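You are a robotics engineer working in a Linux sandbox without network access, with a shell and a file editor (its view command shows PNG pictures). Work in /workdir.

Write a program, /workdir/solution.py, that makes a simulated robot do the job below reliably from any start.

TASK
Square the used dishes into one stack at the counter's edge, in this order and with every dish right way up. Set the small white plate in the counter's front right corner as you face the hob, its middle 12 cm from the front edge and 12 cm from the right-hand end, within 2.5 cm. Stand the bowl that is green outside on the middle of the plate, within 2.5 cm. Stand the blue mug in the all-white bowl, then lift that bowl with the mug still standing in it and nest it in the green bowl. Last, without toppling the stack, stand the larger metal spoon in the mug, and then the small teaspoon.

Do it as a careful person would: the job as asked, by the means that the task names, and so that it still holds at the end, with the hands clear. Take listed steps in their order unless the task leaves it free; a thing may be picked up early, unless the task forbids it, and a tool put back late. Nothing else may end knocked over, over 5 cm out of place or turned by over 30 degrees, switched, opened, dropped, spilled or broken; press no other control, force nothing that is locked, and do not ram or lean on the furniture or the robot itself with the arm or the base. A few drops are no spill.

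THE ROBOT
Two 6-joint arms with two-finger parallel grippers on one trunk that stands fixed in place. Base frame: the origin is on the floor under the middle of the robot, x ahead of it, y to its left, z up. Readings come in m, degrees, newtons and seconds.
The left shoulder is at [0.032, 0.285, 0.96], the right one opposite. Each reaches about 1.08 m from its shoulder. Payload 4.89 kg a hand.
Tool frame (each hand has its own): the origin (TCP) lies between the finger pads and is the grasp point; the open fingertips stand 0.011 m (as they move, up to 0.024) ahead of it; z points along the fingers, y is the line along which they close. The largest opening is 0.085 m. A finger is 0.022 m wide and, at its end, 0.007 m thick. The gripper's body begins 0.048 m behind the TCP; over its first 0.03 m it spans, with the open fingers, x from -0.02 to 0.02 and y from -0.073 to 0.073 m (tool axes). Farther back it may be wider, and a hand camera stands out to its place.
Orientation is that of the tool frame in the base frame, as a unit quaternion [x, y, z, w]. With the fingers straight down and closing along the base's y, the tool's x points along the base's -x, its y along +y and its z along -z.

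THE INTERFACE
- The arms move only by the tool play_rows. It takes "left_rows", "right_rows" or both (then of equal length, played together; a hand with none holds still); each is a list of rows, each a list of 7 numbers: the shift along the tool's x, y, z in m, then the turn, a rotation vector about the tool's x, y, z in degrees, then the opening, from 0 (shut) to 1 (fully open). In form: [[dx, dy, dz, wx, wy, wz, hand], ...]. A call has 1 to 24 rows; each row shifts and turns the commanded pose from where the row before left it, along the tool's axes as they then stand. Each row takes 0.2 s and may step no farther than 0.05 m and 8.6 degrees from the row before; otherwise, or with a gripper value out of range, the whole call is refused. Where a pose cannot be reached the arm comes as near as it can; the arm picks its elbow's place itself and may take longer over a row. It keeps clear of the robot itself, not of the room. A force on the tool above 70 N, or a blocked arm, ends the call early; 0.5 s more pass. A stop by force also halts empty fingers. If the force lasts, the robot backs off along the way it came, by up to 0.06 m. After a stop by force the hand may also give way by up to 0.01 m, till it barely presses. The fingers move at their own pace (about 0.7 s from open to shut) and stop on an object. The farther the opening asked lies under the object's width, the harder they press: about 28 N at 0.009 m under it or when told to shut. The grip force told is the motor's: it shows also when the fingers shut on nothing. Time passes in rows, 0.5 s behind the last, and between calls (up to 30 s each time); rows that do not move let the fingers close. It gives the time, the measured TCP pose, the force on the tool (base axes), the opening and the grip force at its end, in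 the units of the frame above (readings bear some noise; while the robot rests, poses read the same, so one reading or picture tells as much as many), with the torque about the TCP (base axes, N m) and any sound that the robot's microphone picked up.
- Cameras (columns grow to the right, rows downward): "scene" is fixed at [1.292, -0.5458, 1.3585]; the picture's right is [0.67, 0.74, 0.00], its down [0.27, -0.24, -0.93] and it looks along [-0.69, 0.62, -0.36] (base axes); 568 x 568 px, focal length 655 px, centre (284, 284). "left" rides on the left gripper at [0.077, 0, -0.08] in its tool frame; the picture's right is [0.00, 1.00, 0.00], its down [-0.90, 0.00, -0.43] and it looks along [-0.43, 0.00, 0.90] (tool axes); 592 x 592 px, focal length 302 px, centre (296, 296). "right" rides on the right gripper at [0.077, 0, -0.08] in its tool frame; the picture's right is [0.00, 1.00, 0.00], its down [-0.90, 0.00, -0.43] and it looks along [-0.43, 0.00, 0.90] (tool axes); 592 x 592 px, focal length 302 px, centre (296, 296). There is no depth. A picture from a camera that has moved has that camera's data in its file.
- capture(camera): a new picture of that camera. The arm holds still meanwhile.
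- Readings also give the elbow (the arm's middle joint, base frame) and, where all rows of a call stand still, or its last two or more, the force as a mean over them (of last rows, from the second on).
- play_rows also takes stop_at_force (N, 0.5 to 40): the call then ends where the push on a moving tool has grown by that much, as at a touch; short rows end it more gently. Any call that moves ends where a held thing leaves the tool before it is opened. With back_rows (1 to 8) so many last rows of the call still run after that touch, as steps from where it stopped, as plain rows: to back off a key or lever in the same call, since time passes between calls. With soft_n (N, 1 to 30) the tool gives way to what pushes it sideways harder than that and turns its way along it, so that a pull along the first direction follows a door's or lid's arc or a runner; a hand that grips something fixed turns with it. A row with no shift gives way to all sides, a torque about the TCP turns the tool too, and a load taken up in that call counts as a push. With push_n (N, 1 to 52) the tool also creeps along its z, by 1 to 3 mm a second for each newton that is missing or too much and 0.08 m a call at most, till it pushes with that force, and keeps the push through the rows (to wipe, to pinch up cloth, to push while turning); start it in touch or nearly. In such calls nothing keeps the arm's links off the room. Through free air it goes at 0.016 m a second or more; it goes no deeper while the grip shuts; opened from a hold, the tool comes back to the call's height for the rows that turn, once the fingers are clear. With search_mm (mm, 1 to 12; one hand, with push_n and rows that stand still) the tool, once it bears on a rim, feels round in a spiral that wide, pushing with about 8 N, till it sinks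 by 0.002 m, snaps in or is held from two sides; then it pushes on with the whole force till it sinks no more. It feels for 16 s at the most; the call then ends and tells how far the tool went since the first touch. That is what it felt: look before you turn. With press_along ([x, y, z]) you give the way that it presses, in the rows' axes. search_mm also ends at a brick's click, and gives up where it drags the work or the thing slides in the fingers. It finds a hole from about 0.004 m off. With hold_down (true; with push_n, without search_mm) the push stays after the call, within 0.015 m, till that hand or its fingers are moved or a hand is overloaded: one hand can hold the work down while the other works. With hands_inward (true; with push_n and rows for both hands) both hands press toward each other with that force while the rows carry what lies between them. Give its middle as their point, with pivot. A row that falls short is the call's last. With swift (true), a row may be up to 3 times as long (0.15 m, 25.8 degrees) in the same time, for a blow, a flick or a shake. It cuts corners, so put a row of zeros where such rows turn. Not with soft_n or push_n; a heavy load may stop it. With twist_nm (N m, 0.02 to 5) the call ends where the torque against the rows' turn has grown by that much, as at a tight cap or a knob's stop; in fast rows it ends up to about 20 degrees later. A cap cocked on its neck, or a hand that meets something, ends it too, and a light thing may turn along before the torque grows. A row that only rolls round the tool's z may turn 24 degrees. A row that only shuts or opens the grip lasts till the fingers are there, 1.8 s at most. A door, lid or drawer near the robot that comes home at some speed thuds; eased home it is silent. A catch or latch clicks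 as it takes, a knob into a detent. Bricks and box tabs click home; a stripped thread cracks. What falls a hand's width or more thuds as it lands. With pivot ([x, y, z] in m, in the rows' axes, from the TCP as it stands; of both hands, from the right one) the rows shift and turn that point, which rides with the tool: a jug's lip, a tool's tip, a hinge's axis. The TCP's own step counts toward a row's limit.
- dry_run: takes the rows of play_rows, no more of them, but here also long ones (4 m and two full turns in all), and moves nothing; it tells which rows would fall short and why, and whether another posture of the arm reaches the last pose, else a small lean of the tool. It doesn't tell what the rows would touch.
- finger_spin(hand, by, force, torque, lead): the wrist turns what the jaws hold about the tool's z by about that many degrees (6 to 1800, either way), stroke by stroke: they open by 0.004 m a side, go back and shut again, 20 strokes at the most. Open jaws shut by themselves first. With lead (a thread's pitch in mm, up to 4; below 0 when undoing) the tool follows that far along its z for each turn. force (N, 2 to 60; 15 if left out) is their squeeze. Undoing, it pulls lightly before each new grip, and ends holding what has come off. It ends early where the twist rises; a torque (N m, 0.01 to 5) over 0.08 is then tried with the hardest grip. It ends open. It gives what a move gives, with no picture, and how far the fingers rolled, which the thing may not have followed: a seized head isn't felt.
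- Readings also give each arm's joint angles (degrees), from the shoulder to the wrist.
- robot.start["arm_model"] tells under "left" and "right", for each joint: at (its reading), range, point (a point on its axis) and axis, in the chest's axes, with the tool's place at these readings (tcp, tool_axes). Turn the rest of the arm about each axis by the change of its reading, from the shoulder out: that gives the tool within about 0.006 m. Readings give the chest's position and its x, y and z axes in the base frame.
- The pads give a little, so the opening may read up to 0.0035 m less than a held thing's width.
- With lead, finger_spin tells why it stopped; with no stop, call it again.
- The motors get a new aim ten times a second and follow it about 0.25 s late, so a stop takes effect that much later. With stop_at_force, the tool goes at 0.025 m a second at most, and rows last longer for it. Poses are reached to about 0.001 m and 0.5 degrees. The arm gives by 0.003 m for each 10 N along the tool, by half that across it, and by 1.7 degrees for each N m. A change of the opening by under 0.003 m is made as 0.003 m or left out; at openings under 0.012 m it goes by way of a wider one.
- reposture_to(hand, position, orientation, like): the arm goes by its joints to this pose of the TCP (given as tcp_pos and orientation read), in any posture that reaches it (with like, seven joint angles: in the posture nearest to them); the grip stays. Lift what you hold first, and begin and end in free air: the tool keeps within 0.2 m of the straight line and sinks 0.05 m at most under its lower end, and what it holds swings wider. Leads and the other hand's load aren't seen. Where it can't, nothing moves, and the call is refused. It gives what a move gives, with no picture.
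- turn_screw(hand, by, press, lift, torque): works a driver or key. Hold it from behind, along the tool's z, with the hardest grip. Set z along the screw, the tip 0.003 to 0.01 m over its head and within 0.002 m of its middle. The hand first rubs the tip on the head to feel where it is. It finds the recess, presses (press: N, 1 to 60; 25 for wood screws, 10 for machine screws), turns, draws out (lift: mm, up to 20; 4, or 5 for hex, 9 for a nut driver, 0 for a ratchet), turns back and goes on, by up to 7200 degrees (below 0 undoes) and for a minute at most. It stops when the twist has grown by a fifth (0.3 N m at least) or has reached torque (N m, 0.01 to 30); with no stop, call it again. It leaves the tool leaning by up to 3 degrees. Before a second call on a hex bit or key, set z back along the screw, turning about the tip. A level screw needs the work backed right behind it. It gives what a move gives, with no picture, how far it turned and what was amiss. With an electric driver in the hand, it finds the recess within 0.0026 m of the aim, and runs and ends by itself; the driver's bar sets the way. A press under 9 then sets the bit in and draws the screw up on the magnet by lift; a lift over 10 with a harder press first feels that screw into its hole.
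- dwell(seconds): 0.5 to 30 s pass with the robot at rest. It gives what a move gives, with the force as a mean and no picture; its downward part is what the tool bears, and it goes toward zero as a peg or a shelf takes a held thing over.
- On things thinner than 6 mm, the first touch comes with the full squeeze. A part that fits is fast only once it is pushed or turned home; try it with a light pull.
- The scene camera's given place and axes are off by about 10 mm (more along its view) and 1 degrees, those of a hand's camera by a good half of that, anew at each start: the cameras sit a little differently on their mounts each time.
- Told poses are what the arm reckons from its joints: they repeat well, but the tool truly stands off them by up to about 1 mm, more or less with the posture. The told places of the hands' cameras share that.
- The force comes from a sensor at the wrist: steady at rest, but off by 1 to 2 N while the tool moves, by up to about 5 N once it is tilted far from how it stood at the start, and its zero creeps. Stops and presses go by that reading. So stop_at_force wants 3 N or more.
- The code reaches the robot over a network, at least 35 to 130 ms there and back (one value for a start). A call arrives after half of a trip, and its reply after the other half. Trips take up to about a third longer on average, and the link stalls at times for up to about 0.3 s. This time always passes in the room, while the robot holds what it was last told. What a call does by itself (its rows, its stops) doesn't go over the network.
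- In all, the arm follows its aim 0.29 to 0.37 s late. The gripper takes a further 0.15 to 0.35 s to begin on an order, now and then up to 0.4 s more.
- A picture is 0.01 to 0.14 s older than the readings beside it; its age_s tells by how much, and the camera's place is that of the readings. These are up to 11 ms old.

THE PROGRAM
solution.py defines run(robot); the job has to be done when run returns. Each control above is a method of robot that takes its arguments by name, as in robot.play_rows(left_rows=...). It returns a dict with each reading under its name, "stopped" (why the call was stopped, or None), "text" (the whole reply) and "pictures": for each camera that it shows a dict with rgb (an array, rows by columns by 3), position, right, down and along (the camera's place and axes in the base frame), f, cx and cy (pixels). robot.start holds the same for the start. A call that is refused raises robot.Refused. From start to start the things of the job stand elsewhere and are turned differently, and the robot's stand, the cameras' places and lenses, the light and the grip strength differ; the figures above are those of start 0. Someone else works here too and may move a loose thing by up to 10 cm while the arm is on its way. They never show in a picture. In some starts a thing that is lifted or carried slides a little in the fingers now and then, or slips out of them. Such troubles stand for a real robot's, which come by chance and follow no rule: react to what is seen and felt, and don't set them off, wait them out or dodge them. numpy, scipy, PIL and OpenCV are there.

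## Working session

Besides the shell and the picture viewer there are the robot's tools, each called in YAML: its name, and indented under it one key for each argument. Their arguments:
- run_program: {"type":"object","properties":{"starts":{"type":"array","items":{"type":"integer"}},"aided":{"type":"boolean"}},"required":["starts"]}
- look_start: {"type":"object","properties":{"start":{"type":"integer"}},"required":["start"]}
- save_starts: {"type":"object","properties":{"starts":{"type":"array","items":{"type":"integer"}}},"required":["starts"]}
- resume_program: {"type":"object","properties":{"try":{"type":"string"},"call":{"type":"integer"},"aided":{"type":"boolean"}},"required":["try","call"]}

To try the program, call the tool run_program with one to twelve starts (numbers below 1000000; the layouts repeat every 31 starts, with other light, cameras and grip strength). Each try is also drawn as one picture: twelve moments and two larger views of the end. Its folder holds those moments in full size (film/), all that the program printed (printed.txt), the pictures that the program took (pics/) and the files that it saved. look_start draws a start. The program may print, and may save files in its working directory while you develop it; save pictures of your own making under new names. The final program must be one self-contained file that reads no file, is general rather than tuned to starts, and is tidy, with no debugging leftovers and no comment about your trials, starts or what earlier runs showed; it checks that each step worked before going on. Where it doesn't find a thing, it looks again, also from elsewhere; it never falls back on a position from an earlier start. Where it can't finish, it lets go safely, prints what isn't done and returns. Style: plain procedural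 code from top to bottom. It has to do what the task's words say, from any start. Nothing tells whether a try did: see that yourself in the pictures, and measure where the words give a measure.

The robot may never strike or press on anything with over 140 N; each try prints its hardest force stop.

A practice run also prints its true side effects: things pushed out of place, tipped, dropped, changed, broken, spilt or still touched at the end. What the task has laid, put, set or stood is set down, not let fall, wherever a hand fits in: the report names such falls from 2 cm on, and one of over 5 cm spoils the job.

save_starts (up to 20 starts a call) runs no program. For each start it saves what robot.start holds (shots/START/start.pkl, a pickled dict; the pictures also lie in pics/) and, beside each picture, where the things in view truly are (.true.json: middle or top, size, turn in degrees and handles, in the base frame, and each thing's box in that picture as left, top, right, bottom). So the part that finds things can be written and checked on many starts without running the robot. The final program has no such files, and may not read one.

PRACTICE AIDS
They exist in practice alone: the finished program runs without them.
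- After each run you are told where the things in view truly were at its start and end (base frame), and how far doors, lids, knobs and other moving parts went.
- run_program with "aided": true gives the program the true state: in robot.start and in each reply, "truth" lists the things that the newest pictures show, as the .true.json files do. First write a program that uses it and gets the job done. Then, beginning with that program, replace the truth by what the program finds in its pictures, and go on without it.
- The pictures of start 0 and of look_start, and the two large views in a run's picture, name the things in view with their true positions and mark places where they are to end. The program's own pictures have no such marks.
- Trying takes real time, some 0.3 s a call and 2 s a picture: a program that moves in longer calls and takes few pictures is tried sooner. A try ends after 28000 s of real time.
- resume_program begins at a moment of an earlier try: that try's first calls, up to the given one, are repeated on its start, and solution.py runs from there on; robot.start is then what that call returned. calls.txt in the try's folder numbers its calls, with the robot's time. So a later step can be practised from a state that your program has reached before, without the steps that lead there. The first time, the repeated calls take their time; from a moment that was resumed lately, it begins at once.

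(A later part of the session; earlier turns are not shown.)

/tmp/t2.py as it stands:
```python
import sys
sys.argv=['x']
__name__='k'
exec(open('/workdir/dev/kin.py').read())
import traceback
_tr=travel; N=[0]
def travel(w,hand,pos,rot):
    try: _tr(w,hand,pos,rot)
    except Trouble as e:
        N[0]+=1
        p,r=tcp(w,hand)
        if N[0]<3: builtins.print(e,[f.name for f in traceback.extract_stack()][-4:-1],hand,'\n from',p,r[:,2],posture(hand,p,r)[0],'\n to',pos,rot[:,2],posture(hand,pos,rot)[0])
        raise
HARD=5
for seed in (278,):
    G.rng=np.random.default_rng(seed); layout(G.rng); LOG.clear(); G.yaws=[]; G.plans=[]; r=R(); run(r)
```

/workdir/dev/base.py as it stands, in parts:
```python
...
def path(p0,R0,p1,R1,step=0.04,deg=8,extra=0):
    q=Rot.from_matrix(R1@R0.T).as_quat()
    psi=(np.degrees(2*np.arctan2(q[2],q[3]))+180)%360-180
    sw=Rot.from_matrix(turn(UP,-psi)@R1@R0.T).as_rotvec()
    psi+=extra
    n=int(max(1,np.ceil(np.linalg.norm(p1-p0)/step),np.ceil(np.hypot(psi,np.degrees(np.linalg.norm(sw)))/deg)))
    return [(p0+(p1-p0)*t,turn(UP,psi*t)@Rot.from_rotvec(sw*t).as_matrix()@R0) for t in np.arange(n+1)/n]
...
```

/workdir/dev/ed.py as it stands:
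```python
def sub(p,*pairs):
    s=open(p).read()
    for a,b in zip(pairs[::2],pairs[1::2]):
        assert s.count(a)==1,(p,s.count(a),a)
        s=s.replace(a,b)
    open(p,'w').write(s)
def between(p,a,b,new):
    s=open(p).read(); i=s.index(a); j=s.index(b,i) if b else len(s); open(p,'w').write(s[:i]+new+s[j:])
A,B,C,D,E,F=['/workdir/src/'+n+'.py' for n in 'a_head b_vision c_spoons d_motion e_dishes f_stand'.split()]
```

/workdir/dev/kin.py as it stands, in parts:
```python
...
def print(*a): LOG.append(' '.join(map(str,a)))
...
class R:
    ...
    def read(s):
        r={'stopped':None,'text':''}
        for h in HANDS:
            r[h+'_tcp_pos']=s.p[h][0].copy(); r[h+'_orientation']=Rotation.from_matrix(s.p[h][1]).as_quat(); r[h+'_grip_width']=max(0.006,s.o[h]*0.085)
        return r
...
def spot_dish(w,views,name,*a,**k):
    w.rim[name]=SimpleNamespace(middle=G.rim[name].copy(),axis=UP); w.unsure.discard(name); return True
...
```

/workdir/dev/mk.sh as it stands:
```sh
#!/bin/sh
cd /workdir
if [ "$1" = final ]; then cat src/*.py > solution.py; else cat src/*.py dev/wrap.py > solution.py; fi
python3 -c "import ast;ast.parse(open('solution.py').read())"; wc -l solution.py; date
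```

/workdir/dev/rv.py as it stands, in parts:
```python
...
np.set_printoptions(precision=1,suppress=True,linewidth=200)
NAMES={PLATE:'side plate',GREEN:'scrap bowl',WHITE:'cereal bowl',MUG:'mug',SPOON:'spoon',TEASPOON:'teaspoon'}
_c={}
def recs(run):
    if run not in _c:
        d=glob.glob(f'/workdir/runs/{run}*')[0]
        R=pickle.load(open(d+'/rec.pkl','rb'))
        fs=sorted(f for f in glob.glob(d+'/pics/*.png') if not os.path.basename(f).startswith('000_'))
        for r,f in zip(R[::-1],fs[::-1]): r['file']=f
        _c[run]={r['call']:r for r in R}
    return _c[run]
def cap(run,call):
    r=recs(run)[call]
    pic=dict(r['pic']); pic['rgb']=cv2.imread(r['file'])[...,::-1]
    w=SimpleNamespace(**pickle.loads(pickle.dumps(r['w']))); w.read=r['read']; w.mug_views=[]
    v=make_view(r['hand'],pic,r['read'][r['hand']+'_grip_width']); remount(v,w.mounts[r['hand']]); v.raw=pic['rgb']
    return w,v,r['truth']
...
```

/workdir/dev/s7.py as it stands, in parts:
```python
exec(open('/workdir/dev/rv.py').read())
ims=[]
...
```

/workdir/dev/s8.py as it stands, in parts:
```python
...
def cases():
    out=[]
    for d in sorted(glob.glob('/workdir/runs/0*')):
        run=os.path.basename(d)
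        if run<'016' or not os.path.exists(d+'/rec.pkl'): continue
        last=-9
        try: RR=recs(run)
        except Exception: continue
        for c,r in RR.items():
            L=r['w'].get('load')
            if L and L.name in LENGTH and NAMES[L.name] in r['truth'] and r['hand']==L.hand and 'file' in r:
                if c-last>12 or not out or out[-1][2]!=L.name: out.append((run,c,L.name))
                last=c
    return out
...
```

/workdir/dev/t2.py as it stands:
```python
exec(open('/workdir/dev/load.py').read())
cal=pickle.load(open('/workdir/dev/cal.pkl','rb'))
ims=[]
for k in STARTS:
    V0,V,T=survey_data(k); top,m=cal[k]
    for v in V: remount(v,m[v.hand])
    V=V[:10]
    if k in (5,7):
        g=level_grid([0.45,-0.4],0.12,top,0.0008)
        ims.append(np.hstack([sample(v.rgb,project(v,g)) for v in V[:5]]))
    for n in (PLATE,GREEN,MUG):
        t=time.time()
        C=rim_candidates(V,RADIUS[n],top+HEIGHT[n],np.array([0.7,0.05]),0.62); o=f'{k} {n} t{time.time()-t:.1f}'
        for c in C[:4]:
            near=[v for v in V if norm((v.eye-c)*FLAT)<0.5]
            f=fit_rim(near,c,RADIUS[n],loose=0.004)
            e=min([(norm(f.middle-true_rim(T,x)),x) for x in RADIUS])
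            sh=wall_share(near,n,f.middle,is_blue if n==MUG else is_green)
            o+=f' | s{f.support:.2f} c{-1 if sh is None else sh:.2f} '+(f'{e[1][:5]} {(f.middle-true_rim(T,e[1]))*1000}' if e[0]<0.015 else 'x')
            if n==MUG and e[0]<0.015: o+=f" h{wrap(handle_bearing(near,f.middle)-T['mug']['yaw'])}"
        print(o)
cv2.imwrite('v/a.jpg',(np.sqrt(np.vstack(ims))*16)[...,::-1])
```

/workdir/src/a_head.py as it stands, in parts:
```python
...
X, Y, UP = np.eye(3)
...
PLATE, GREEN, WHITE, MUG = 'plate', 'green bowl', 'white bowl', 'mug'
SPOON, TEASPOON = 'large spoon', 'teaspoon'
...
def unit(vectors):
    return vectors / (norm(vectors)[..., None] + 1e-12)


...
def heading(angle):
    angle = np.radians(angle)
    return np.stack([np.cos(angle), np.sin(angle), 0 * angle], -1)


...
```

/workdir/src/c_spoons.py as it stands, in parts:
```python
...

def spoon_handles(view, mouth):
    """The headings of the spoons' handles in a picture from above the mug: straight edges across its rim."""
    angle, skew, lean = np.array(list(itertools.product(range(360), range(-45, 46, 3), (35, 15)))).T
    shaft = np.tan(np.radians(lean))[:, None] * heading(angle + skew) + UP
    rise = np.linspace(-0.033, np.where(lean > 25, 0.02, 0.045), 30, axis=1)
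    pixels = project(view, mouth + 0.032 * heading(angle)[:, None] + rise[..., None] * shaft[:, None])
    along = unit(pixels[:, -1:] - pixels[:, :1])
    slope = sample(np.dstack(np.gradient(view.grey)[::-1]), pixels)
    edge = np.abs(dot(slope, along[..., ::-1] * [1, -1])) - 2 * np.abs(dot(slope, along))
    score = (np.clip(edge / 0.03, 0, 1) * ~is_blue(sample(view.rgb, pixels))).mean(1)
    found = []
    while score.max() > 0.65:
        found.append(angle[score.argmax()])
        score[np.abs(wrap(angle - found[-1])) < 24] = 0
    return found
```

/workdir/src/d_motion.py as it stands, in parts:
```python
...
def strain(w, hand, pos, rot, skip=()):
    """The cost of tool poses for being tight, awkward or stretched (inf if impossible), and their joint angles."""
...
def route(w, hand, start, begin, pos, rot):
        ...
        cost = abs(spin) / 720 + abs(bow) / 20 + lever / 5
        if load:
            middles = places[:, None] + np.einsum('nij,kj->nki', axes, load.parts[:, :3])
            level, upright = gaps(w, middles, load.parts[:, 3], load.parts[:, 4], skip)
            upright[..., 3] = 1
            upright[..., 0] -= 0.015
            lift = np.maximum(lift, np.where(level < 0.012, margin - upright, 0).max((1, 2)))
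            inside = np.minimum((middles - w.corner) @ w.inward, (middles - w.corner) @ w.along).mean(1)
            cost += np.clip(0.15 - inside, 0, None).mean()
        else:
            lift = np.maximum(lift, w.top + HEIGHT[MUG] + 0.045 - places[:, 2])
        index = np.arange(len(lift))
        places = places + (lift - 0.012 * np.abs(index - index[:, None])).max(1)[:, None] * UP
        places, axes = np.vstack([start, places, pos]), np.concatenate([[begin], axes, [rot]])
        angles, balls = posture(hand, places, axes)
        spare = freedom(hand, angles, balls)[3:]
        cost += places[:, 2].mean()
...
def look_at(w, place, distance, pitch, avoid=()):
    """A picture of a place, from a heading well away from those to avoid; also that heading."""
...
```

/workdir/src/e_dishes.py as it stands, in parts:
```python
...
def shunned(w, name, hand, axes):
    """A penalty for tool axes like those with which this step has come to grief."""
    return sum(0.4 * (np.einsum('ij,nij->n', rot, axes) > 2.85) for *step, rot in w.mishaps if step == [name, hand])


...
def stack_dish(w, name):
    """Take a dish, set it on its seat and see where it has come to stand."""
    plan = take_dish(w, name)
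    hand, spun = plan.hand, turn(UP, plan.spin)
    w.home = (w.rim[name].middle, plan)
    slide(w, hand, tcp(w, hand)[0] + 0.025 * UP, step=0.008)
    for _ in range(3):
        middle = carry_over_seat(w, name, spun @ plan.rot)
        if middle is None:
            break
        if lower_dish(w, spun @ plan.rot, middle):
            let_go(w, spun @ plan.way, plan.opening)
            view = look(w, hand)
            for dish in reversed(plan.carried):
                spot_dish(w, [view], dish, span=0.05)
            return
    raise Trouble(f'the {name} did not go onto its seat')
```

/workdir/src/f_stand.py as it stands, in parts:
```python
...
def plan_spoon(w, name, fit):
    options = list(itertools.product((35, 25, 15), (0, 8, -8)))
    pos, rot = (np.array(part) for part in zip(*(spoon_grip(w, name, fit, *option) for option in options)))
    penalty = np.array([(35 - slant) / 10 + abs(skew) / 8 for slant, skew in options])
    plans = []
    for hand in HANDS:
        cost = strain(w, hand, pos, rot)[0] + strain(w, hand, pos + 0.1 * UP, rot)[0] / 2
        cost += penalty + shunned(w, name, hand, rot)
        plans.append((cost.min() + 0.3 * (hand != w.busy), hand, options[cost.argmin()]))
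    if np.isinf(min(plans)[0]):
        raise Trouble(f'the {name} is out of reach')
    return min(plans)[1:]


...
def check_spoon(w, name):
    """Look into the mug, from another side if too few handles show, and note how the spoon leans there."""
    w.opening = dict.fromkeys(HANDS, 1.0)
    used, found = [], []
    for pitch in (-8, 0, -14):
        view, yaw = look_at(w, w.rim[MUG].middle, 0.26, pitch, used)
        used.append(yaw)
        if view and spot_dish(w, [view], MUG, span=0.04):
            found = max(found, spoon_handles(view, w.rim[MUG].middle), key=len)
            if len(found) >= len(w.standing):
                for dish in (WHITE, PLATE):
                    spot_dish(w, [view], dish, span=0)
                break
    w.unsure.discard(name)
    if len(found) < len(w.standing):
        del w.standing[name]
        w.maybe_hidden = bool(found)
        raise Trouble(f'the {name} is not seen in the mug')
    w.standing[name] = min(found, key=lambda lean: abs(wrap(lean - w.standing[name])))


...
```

```bash
cd /workdir && sed -i 's/^HARD=5/HARD=2/; s/for seed in (278,)/for seed in (96,)/' /tmp/t2.py && python3 /tmp/t2.py; cat > dev/s5.py <<'EOF'
exec(open('/workdir/dev/rv.py').read())
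import inspect,re
s=open('/workdir/src/c_spoons.py').read(); s=s[s.index('def spoon_handles'):]
exec(s.replace('score.max() > 0.65','score.max() > 0.3 and len(found)<3').replace('found.append(angle[score.argmax()])','k=score.argmax(); found.append((int(angle[k]),round(float(score[k]),2),int(lean[k])))').replace('found[-1]','found[-1][0]'))
for d in sorted(glob.glob('/workdir/runs/0*')):
    run=os.path.basename(d)
    if run<sys.argv[1] or not os.path.exists(d+'/rec.pkl'): continue
    calls=[int(m) for m in re.findall(r'\[(\d+)\] handles',open(d+'/log.txt').read())]
    for call in calls:
        w,v,T=cap(run,call); spot_dish(w,[v],MUG,span=0.04)
        off=np.degrees(np.arccos(unit(v.eye-w.rim[MUG].middle)[2]))
        print(run,call,'off %.0f'%off,spoon_handles(v,w.rim[MUG].middle),[(n[0],int(T[n]['yaw']+180)%360,T[n]['tilt']) for n in('spoon','teaspoon') if n in T and T[n]['centre'][2]>1.0],'mug',T['mug']['yaw']%360)
EOF
python3 dev/s5.py 017
```

```text
the right arm has no way to go ['work', 'stand_spoon', 'take_spoon'] right 
 from [ 0.55 -0.3   1.11] [ 0.  0. -1.] [ -1.643  -0.573  95.399  94.826  90.    -43.917] 
 to [ 0.75  -0.012  1.036] [-0.255  0.045 -0.966] [18.785 60.538 11.126 58.449 82.838 27.965]
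the right arm has no way to go ['work', 'stand_spoon', 'take_spoon'] right 
 from [0.55  0.013 1.11 ] [ 0.  0. -1.] [ 29.633  20.381  70.554  90.935  90.    -26.285] 
 to [ 0.75  -0.012  1.036] [-0.255  0.045 -0.966] [18.785 60.538 11.126 58.449 82.838 27.965]
018_start1 104 off 28 [(204, 0.95, 35), (80, 0.89, 15), (35, 0.77, 35)] [('s', 205, 54)] mug 310.0
018_start1 126 off 28 [(217, 1.0, 15), (53, 0.99, 15), (265, 0.85, 35)] [('s', 210, 65), ('t', 262, 61)] mug 312.0
018_start2 235 off 30 [(342, 0.96, 35), (82, 0.73, 35), (106, 0.7, 35)] [('s', 344, 51)] mug 88.0
018_start4 123 off 28 [(326, 0.83, 35), (109, 0.78, 15), (153, 0.74, 35)] [('s', 318, 51)] mug 345.0
018_start4 182 off 16 [(250, 0.97, 35), (313, 0.96, 15), (121, 0.74, 15)] [('s', 319, 63), ('t', 264, 60)] mug 342.0
018_start5 115 off 15 [(267, 1.0, 15), (292, 1.0, 15), (240, 0.65, 15)] [('s', 298, 48)] mug 46.0
018_start5 179 off 16 [(1, 1.0, 35), (281, 1.0, 15), (251, 0.59, 35)] [('s', 287, 63), ('t', 347, 66)] mug 45.0
018_start7 105 off 29 [(2, 1.0, 15), (151, 0.84, 35), (102, 0.83, 35)] [('s', 348, 56)] mug 104.0
018_start7 129 off 16 [(2, 1.0, 15), (66, 0.95, 35), (233, 0.85, 15)] [('s', 349, 60), ('t', 55, 56)] mug 105.0
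020_start11 111 off 2 [(263, 0.97, 15), (152, 0.46, 35), (76, 0.41, 35)] [('s', 268, 56)] mug 257.0
020_start11 136 off 1 [(292, 1.0, 15), (323, 1.0, 15), (137, 0.54, 35)] [('s', 276, 57), ('t', 310, 57)] mug 256.0
020_start2 107 off 2 [(286, 1.0, 15), (178, 0.5, 35), (53, 0.42, 35)] [('s', 281, 54)] mug 71.0
020_start2 147 off 2 [(272, 0.95, 15), (346, 0.91, 15), (159, 0.5, 15)] [('s', 273, 58), ('t', 333, 52)] mug 74.0
020_start5 110 off 1 [(345, 0.9, 15), (146, 0.55, 35), (179, 0.43, 35)] [('s', 337, 62)] mug 49.0
020_start5 136 off 0 [(335, 1.0, 15), (276, 0.93, 15), (137, 0.56, 35)] [('s', 320, 55), ('t', 289, 74)] mug 48.0
020_start6 110 off 1 [(307, 1.0, 15), (46, 0.54, 35), (83, 0.41, 35)] [('s', 307, 54)] mug 324.0
020_start6 151 off 1 [(307, 0.99, 35), (355, 0.84, 15), (39, 0.59, 35)] [('s', 307, 54), ('t', 319, 80)] mug 323.0
020_start6 153 off 7 [(299, 0.97, 35), (351, 0.72, 15), (110, 0.58, 35)] [('s', 307, 54), ('t', 319, 80)] mug 323.0
020_start6 155 off 7 [(304, 0.9, 35), (354, 0.88, 15), (196, 0.42, 35)] [('s', 307, 54), ('t', 319, 80)] mug 323.0
020_start8 115 off 4 [(77, 0.57, 15), (170, 0.49, 35), (319, 0.44, 35)] [] mug 239.0
020_start8 117 off 10 [(72, 0.66, 35), (113, 0.48, 35), (229, 0.41, 35)] [] mug 239.0
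020_start8 119 off 4 [(75, 0.61, 15), (170, 0.43, 35), (143, 0.39, 35)] [] mug 239.0
020_start8 177 off 3 [(296, 0.95, 15), (76, 0.57, 15), (163, 0.49, 35)] [('t', 311, 78)] mug 239.0
020_start8 179 off 11 [(294, 0.88, 15), (197, 0.66, 35), (147, 0.57, 35)] [('t', 311, 78)] mug 239.0
020_start9 127 off 0 [(281, 0.86, 15), (313, 0.38, 35), (340, 0.38, 35)] [('s', 279, 57)] mug 293.0
```

```bash
cd /workdir && for f in runs/01[6-9]*/log.txt runs/020*/log.txt; do grep -B2 -A6 "slipped out" $f | grep "left the tool\|  \. .*w 0.000\|MOVED .*spoon\|held\| spoon .*True" | cut -c1-170 | sed "s|^|$(echo $f | cut -d/ -f2) |" ; done | head -40
```

```text
018_start2 [256]    . left n24 [0.5679, 0.2761, 0.9856] F [-0.2, 0.7, 1.8] w 0.0 gf 28.3 in row 6 (left hand): the held thing left the tool; the commanded pose is now the 
018_start2 [260] MOVED teaspoon [536. 377. 917.] -> [552. 333. 917.] tilt 5
018_start2 [260] spoon teaspoon True score 0.74 [600.7 283.6 910.7] yaw 135 [-0.9 -0.1] T(yaw 136 tilt 5)
018_start2 [262] spoon teaspoon True score 0.72 [600.6 283.1 910.7] yaw 135 [-0.9 -0.4] T(yaw 136 tilt 5)
018_start2 [271]    . left n24 [0.5927, 0.2164, 0.993] F [0.4, 1.1, 1.3] w 0.0 gf 27.6 in row 7 (left hand): the held thing left the tool; the commanded pose is now the 
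018_start2 [275] MOVED teaspoon [552. 333. 917.] -> [573. 271. 917.] tilt 18
018_start2 [275] spoon teaspoon True score 0.70 [622.6 222.5 910.7] yaw 136 [-1.  -0.1] T(yaw 138 tilt 18)
018_start2 [277] spoon teaspoon True score 0.67 [622.3 222.2 910.7] yaw 136 [-1.1 -0.3] T(yaw 138 tilt 18)
018_start2 [287]    . right n7 [0.5922, 0.2521, 0.9609] F [-1.2, -1.3, 0.2] w 0.0 gf 30.7 in row 7 (right hand): the held thing left the tool; the commanded pose is now the
018_start4 [99]    . left n24 [0.6234, 0.1163, 1.0768] F [1.1, 0.1, -1.0] w 0.0 gf 29.4 in row 21 (left hand): the held thing left the tool; the commanded pose is now the
018_start4 [103] MOVED spoon [510. 485. 919.] -> [653. 130. 919.] tilt 0
018_start4 [103] spoon large spoon True score 0.78 [735.3  82.3 910.9] yaw 150 [ 0.7 -0. ] T(yaw 150 tilt 0)
018_start4 [105] spoon large spoon True score 0.74 [734.1  82.5 910.9] yaw 149 [-0.3  0.5] T(yaw 150 tilt 0)
020_start2 [122]    . left n19 [0.5564, -0.1114, 1.1092] F [0.0, -1.0, -1.5] w 0.0 gf 29.0 in row 4 (left hand): the held thing left the tool; the commanded pose is now the 
020_start2 [126] MOVED teaspoon [595. 437. 917.] -> [ 675. -131.  917.] tilt 18
020_start2 [126] spoon teaspoon True score 0.68 [ 708.9 -191.4  910.5] yaw 120 [-1.1  0.3] T(yaw 123 tilt 18)
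020_start2 [129] spoon teaspoon True score 0.70 [ 711.5 -191.5  910.5] yaw 121 [ 0.4 -0.6] T(yaw 123 tilt 18)
020_start2 [131] spoon teaspoon True score 0.69 [ 711.7 -192.1  910.5] yaw 121 [ 0.4 -1.2] T(yaw 123 tilt 18)
020_start6 [125]    . left n24 [0.6192, -0.01, 1.0728] F [-0.2, 0.1, 0.1] w 0.0 gf 25.1 in row 24 (left hand): the held thing left the tool; the commanded pose is now the
020_start6 [129] MOVED teaspoon [690. 361. 917.] -> [697.  22. 917.] tilt 3
020_start6 [129] spoon teaspoon True score 0.65 [768.2  19.8 910.8] yaw 179 [ 1.2 -0.7] T(yaw 179 tilt 3)
020_start6 [131] spoon teaspoon True score 0.70 [768.7  19.8 910.8] yaw 179 [ 1.7 -0.3] T(yaw 179 tilt 3)
020_start6 [133] spoon teaspoon True score 0.66 [768.1  20.1 910.8] yaw 179 [ 1.1 -0.4] T(yaw 179 tilt 3)
020_start9 [102]    . left n7 [0.4117, 0.6271, 0.9615] F [-0.4, -1.0, -0.4] w 0.0 gf 28.1 in row 7 (left hand): the held thing left the tool; the commanded pose is now the 
020_start9 [106] spoon large spoon True score 0.77 [354.7 584.3 911.4] yaw 39 [0.7 0.3] T(yaw 39 tilt 0)
020_start9 [108] spoon large spoon True score 0.74 [355.1 584.7 911.4] yaw 40 [1.  0.8] T(yaw 39 tilt 0)
020_start9 [110] spoon large spoon True score 0.75 [353.3 584.4 911.4] yaw 39 [-0.3 -0.1] T(yaw 39 tilt 0)
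020_start9 [112] spoon large spoon True score 0.64 [353.5 585.3 911.4] yaw 39 [0.  0.7] T(yaw 39 tilt 0)
```

```bash
cd /workdir && cat > /tmp/e7.py <<'EOF'
exec(open('/workdir/dev/ed.py').read())
sub(F,'''    for pitch in (-8, 0, -14):
        view, yaw = look_at(w, w.rim[MUG].middle, 0.26, pitch, used)''','''    for _ in range(3):
        view, yaw = look_at(w, w.rim[MUG].middle, 0.26, -8, used)''',
'(35, 25, 15), (0, 8, -8)','(35, 25, 15, 5), (0, 8, -8)',
'''strain(w, hand, pos + 0.1 * UP, rot)[0] / 2
        cost += penalty + shunned(w, name, hand, rot)''','''strain(w, hand, pos + 0.12 * UP, rot)[0] / 2
        cost += penalty + shunned(w, name, hand, rot)''')
sub(C,'score.max() > 0.65','score.max() > 0.68')
sub(D,'np.clip(0.15 - inside, 0, None)','np.clip(0.13 - inside, 0, None)')
EOF
python3 /tmp/e7.py; cat > /tmp/t6.py <<'EOF'
import sys
sys.argv=['x']
__name__='k'
exec(open('/workdir/dev/kin.py').read())
for ex in (0.35,0.45):
  w=SimpleNamespace(top=.91,corner=np.array([ex,-.4,.91]),inward=X,along=Y,rim={},handle=0,standing={},mishaps=[],busy='left',load=None)
  for n,h in ((PLATE,.02),(GREEN,.074),(WHITE,.099),(MUG,.139)): w.rim[n]=SimpleNamespace(middle=np.array([ex+.12,-.28,.91+h]),axis=UP)
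  builtins.print('edge',ex)
  for dx in np.arange(0.03,0.42,0.05):
    row=''
    for y in np.arange(-0.35,0.8,0.1):
        n=0
        for yaw in range(0,360,30):
            m=np.array([ex+dx,y,.91]); fit=SimpleNamespace(end=m-0.07*heading(yaw),yaw=yaw)
            try: plan_spoon(w,TEASPOON,fit)
            except Trouble: n+=1
        row+='%3d'%n
    builtins.print('%.2f'%dx,row)
EOF
python3 /tmp/t6.py;  HARD=2 python3 dev/kin.py 96 97 v | cut -c1-300
```

```text
edge 0.35
0.03   5  8  0  0  0  0  0  0  0  0  0  0
0.08  11 12  0  0  0  0  0  0  0  0  0  0
0.13  12 12  0  0  0  0  0  0  0  0  0  0
0.18   8 12  0  0  0  0  0  0  0  0  0  0
0.23   0  6  0  0  0  0  0  0  0  0  0  0
0.28   0  0  0  0  0  0  0  0  0  0  0  0
0.33   0  0  0  0  0  0  0  0  0  0  0  0
0.38   5  5  5  5  5  5  5  5  5  5  5  5
edge 0.45
0.03   5  8  0  0  0  0  0  0  0  0  0  0
0.08  11 12  0  0  0  0  0  0  0  0  0  0
0.13  12 12  0  0  0  0  0  0  0  0  0  0
0.18   8 12  0  0  0  0  0  0  0  0  0  0
0.23   0  6  0  0  0  0  0  0  0  0  0  0
0.28   0  0  0  0  0  0  0  0  0  0  0  0
0.33   0  0  0  0  0  0  0  0  0  0  0  0
0.38   5  5  5  5  5  5  5  5  5  5  5  6
96 rows 1154 bad 0 4s ['p:r0', 'g:l0', 'm:r0', 'w:r0'] [('right', -151, 50), ('left', 138, -20)] [] 0 
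```

```bash
cd /workdir && sh dev/mk.sh
```

```text
1463 solution.py
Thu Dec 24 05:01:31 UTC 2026
```

run_program:
  starts: [8,3,10,12,13,14]
  aided: true

```text
start 8: the program ran to its end; ended at 332 s after 137 calls; force stops 0; side effects: none; picture: runs/023_start8/film.png
truly, at the start (base frame, m): side plate middle [0.551, -0.148, 0.92], turned 173.0 degrees; counter front strip top [0.535, 0.7, 0.91], turned -90.0 degrees; scrap bowl middle [0.7, 0.14, 0.944], turned -90.0 degrees; mug middle [0.818, -0.279, 0.957], turned -149.0 degrees; cereal bowl middle [0.578, 0.332, 0.944], turned 84.0 degrees; spoon middle [0.512, 0.558, 0.919], turned 12.0 degrees; teaspoon middle [0.471, 0.45, 0.917], turned 178.0 degrees; front right knob middle [0.71, 0.4, 0.93], turned to 0.0 degrees (shut 0.0, open 240.0); back right knob middle [0.71, 0.51, 0.93], turned to 0.0 degrees (shut 0.0, open 240.0)
truly, at the end (base frame, m): side plate middle [0.521, -0.278, 0.92], turned 172.0 degrees; counter front strip top [0.535, 0.7, 0.91], turned -90.0 degrees; scrap bowl middle [0.521, -0.278, 0.95], turned -91.0 degrees; mug middle [0.513, -0.293, 1.0], turned -120.0 degrees; cereal bowl middle [0.519, -0.281, 0.975], turned 82.0 degrees; spoon middle [0.506, -0.297, 1.036], turned 65.0 degrees; teaspoon middle [0.547, -0.274, 1.022], turned -127.0 degrees; back left knob middle [0.71, 0.89, 0.93], turned to 0.0 degrees (shut 0.0, open 240.0)
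truly, parts that move: front right knob turns from 0 (shut) to 240 (open) degrees: 0 at the start, 0 to 0 on the way, 0 at the end; back right knob turns from 0 (shut) to 240 (open) degrees: 0 at the start, 0 to 0 on the way, 0 at the end; top utensil unit drawer slides from 0 (shut) to 475 (open) mm: 0 at the start, 0 to 0 on the way, 0 at the end; oven temperature dial turns from 0 (shut) to 260 (open) degrees: 0 at the start, 0 to 0 on the way, 0 at the end; warming knob turns from 0 (shut) to 240 (open) degrees: 0 at the start, 0 to 0 on the way, 0 at the end; back left knob turns from 0 (shut) to 240 (open) degrees: 0 at the start, 0 to 0 on the way, 0 at the end
The stack stands in the corner with both spoons in the mug.

start 3: the program ran to its end; ended at 301 s after 129 calls; force stops 0; side effects: none; picture: runs/023_start3/film.png
truly, at the start (base frame, m): side plate middle [0.517, -0.024, 0.92], turned 78.0 degrees; counter front strip top [0.535, 0.75, 0.91], turned -90.0 degrees; scrap bowl middle [0.7, 0.19, 0.944], turned -90.0 degrees; mug middle [0.781, -0.189, 0.957], turned -14.0 degrees; cereal bowl middle [0.46, 0.214, 0.944], turned 80.0 degrees; spoon middle [0.476, 0.505, 0.919], turned 176.0 degrees; teaspoon middle [0.567, 0.394, 0.917], turned -36.0 degrees; front right knob middle [0.71, 0.45, 0.93], turned to 0.0 degrees (shut 0.0, open 240.0)
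truly, at the end (base frame, m): side plate middle [0.521, -0.226, 0.92], turned 79.0 degrees; counter front strip top [0.535, 0.75, 0.91], turned -90.0 degrees; scrap bowl middle [0.522, -0.224, 0.95], turned -90.0 degrees; mug middle [0.535, -0.23, 1.001], turned -16.0 degrees; cereal bowl middle [0.524, -0.225, 0.975], turned 81.0 degrees; spoon middle [0.546, -0.231, 1.037], turned 161.0 degrees; teaspoon middle [0.53, -0.254, 1.028], turned 120.0 degrees
truly, parts that move: front right knob turns from 0 (shut) to 240 (open) degrees: 0 at the start, 0 to 0 on the way, 0 at the end; oven temperature dial turns from 0 (shut) to 260 (open) degrees: 0 at the start, 0 to 0 on the way, 0 at the end; warming knob turns from 0 (shut) to 240 (open) degrees: 0 at the start, 0 to 0 on the way, 0 at the end; top utensil unit drawer slides from 0 (shut) to 475 (open) mm: 0 at the start, 0 to 0 on the way, 0 at the end; back right knob turns from 0 (shut) to 240 (open) degrees: 0 at the start, 0 to 0 on the way, 0 at the end; second utensil unit drawer slides from 0 (shut) to 475 (open) mm: 0 at the start, 0 to 0 on the way, 0 at the end
The stack stands in the corner with both spoons in the mug.

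start 10: the program ran to its end; ended at 323 s after 141 calls; force stops 0; side effects: none; picture: runs/023_start10/film.png
truly, at the start (base frame, m): side plate middle [0.56, -0.101, 0.92], turned 3.0 degrees; counter front strip top [0.535, 0.7, 0.91], turned -90.0 degrees; scrap bowl middle [0.7, 0.14, 0.944], turned -90.0 degrees; mug middle [0.846, -0.326, 0.957], turned -35.0 degrees; cereal bowl middle [0.515, 0.2, 0.944], turned -90.0 degrees; spoon middle [0.58, 0.652, 0.919], turned -27.0 degrees; teaspoon middle [0.522, 0.441, 0.917], turned 131.0 degrees; spoon rest middle [0.815, -0.115, 0.924], turned 3.0 degrees
truly, at the end (base frame, m): side plate middle [0.522, -0.278, 0.92], turned 3.0 degrees; counter front strip top [0.535, 0.7, 0.91], turned -90.0 degrees; scrap bowl middle [0.523, -0.278, 0.95], turned -89.0 degrees; mug middle [0.535, -0.288, 1.002], turned -31.0 degrees; cereal bowl middle [0.526, -0.28, 0.975], turned -87.0 degrees; spoon middle [0.541, -0.298, 1.037], turned 145.0 degrees; teaspoon middle [0.518, -0.312, 1.027], turned 71.0 degrees
truly, parts that move: front right knob turns from 0 (shut) to 240 (open) degrees: 0 at the start, 0 to 0 on the way, 0 at the end; top utensil unit drawer slides from 0 (shut) to 475 (open) mm: 0 at the start, 0 to 0 on the way, 0 at the end; back right knob turns from 0 (shut) to 240 (open) degrees: 0 at the start, 0 to 0 on the way, 0 at the end; oven temperature dial turns from 0 (shut) to 260 (open) degrees: 0 at the start, 0 to 0 on the way, 0 at the end; warming knob turns from 0 (shut) to 240 (open) degrees: 0 at the start, 0 to 0 on the way, 0 at the end; back left knob turns from 0 (shut) to 240 (open) degrees: 0 at the start, 0 to 0 on the way, 0 at the end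; front left knob turns from 0 (shut) to 240 (open) degrees: 0 at the start, 0 to 0 on the way, 0 at the end
The stack stands in the corner with both spoons in the mug.

start 12: the program ran to its end; ended at 308 s after 134 calls; force stops 0; side effects: none; picture: runs/023_start12/film.png
truly, at the start (base frame, m): side plate middle [0.51, -0.055, 0.92], turned -6.0 degrees; counter front strip top [0.535, 0.75, 0.91], turned -90.0 degrees; scrap bowl middle [0.698, 0.25, 0.944], turned -108.0 degrees; mug middle [0.795, -0.247, 0.957], turned -46.0 degrees; cereal bowl middle [0.495, 0.179, 0.944], turned -90.0 degrees; spoon middle [0.508, 0.573, 0.919], turned -131.0 degrees; teaspoon middle [0.535, 0.39, 0.917], turned -90.0 degrees
truly, at the end (base frame, m): side plate middle [0.52, -0.227, 0.92], turned -5.0 degrees; counter front strip top [0.535, 0.75, 0.91], turned -90.0 degrees; scrap bowl middle [0.521, -0.225, 0.95], turned -110.0 degrees; mug middle [0.528, -0.237, 1.001], turned -48.0 degrees; cereal bowl middle [0.52, -0.227, 0.975], turned -90.0 degrees; spoon middle [0.512, -0.252, 1.035], turned 92.0 degrees; teaspoon middle [0.54, -0.242, 1.03], turned 129.0 degrees
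truly, parts that move: oven temperature dial turns from 0 (shut) to 260 (open) degrees: 0 at the start, 0 to 0 on the way, 0 at the end; warming knob turns from 0 (shut) to 240 (open) degrees: 0 at the start, 0 to 0 on the way, 0 at the end; front right knob turns from 0 (shut) to 240 (open) degrees: 0 at the start, 0 to 0 on the way, 0 at the end; top utensil unit drawer slides from 0 (shut) to 475 (open) mm: 0 at the start, 0 to 0 on the way, 0 at the end; back right knob turns from 0 (shut) to 240 (open) degrees: 0 at the start, 0 to 0 on the way, 0 at the end; second utensil unit drawer slides from 0 (shut) to 475 (open) mm: 0 at the start, 0 to 0 on the way, 0 at the end; back left knob turns from 0 (shut) to 240 (open) degrees: 0 at the start, 0 to 0 on the way, 0 at the end
The stack stands in the corner with both spoons in the mug.

start 13: the program ran to its end; ended at 1428 s after 670 calls; force stops 0; side effects: scrap bowl tipped; mug tipped; bowl tipped; picture: runs/023_start13/film.png
truly, at the start (base frame, m): side plate middle [0.557, -0.142, 0.92], turned -175.0 degrees; counter front strip top [0.535, 0.7, 0.91], turned -90.0 degrees; scrap bowl middle [0.7, 0.14, 0.944], turned -90.0 degrees; mug middle [0.839, -0.358, 0.957], turned -159.0 degrees; cereal bowl middle [0.494, 0.155, 0.944], turned -36.0 degrees; spoon middle [0.548, 0.533, 0.919], turned 49.0 degrees; teaspoon middle [0.472, 0.374, 0.917], turned 158.0 degrees
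truly, at the end (base frame, m): side plate middle [0.525, -0.275, 0.932], turned -173.0 degrees; counter front strip top [0.535, 0.7, 0.91], turned -90.0 degrees; scrap bowl middle [0.544, -0.187, 0.964], turned -84.0 degrees; mug middle [0.537, -0.119, 0.981], turned 175.0 degrees; cereal bowl middle [0.549, -0.164, 0.975], turned -24.0 degrees; spoon middle [0.548, 0.533, 0.919], turned 49.0 degrees; teaspoon middle [0.472, 0.374, 0.917], turned 158.0 degrees
truly, parts that move: front right knob turns from 0 (shut) to 240 (open) degrees: 0 at the start, 0 to 0 on the way, 0 at the end; top utensil unit drawer slides from 0 (shut) to 475 (open) mm: 0 at the start, 0 to 0 on the way, 0 at the end; back right knob turns from 0 (shut) to 240 (open) degrees: 0 at the start, 0 to 0 on the way, 0 at the end; oven temperature dial turns from 0 (shut) to 260 (open) degrees: 0 at the start, 0 to 0 on the way, 0 at the end; warming knob turns from 0 (shut) to 240 (open) degrees: 0 at the start, 0 to 0 on the way, 0 at the end; second utensil unit drawer slides from 0 (shut) to 475 (open) mm: 0 at the start, 0 to 0 on the way, 0 at the end; back left knob turns from 0 (shut) to 240 (open) degrees: 0 at the start, 0 to 0 on the way, 0 at the end; front left knob turns from 0 (shut) to 240 (open) degrees: 0 at the start, 0 to 0 on the way, 0 at the end
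Trying again: the white bowl did not go onto its seat.
Trying again: the white bowl slipped out of the fingers.
Trying again: the mug is nowhere to be seen.
Trying again: the mug is nowhere to be seen.
Trying again: the mug is nowhere to be seen.
Trying again: the mug is nowhere to be seen.
Trying again: the mug is nowhere to be seen.
Trying again: the mug is nowhere to be seen.
Trying again: the mug is nowhere to be seen.
Trying again: the mug is nowhere to be seen.
Trying again: the mug is nowhere to be seen.
Trying again: the mug is nowhere to be seen.
Trying again: the mug is nowhere to be seen.
Trying again: the mug is nowhere to be seen.
Trying again: the mug is nowhere to be seen.
Trying again: the mug is nowhere to be seen.
Trying again: the mug is nowhere to be seen.
Trying again: the mug is nowhere to be seen.
Not done: the green bowl on the plate; the mug in the white bowl; the white bowl in the green bowl; the large spoon in the mug; the teaspoon in the mug.

start 14: the program ran to its end; ended at 334 s after 136 calls; force stops 0; side effects: none; picture: runs/023_start14/film.png
truly, at the start (base frame, m): side plate middle [0.529, -0.004, 0.92], turned 95.0 degrees; counter front strip top [0.585, 0.75, 0.91], turned -90.0 degrees; scrap bowl middle [0.767, 0.261, 0.944], turned 92.0 degrees; mug middle [0.764, -0.293, 0.957], turned -86.0 degrees; cereal bowl middle [0.518, 0.211, 0.944], turned -78.0 degrees; spoon middle [0.561, 0.646, 0.919], turned 138.0 degrees; teaspoon middle [0.5, 0.492, 0.917], turned 166.0 degrees
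truly, at the end (base frame, m): side plate middle [0.57, -0.224, 0.92], turned 96.0 degrees; counter front strip top [0.585, 0.75, 0.91], turned -90.0 degrees; scrap bowl middle [0.57, -0.224, 0.95], turned 91.0 degrees; mug middle [0.571, -0.239, 1.002], turned -86.0 degrees; cereal bowl middle [0.571, -0.227, 0.975], turned -78.0 degrees; spoon middle [0.556, -0.247, 1.036], turned 74.0 degrees; teaspoon middle [0.583, -0.247, 1.031], turned 76.0 degrees
truly, parts that move: front right knob turns from 0 (shut) to 240 (open) degrees: 0 at the start, 0 to 0 on the way, 0 at the end; back right knob turns from 0 (shut) to 240 (open) degrees: 0 at the start, 0 to 0 on the way, 0 at the end; oven temperature dial turns from 0 (shut) to 260 (open) degrees: 0 at the start, 0 to 0 on the way, 0 at the end; warming knob turns from 0 (shut) to 240 (open) degrees: 0 at the start, 0 to 0 on the way, 0 at the end; store cupboard door turns from 0 (shut) to 108 (open) degrees: 0 at the start, 0 to 0 on the way, 0 at the end; top utensil unit drawer slides from 0 (shut) to 475 (open) mm: 0 at the start, 0 to 0 on the way, 0 at the end; second utensil unit drawer slides from 0 (shut) to 475 (open) mm: 0 at the start, 0 to 0 on the way, 0 at the end; back left knob turns from 0 (shut) to 240 (open) degrees: 0 at the start, 0 to 0 on the way, 0 at the end
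The stack stands in the corner with both spoons in the mug.
```

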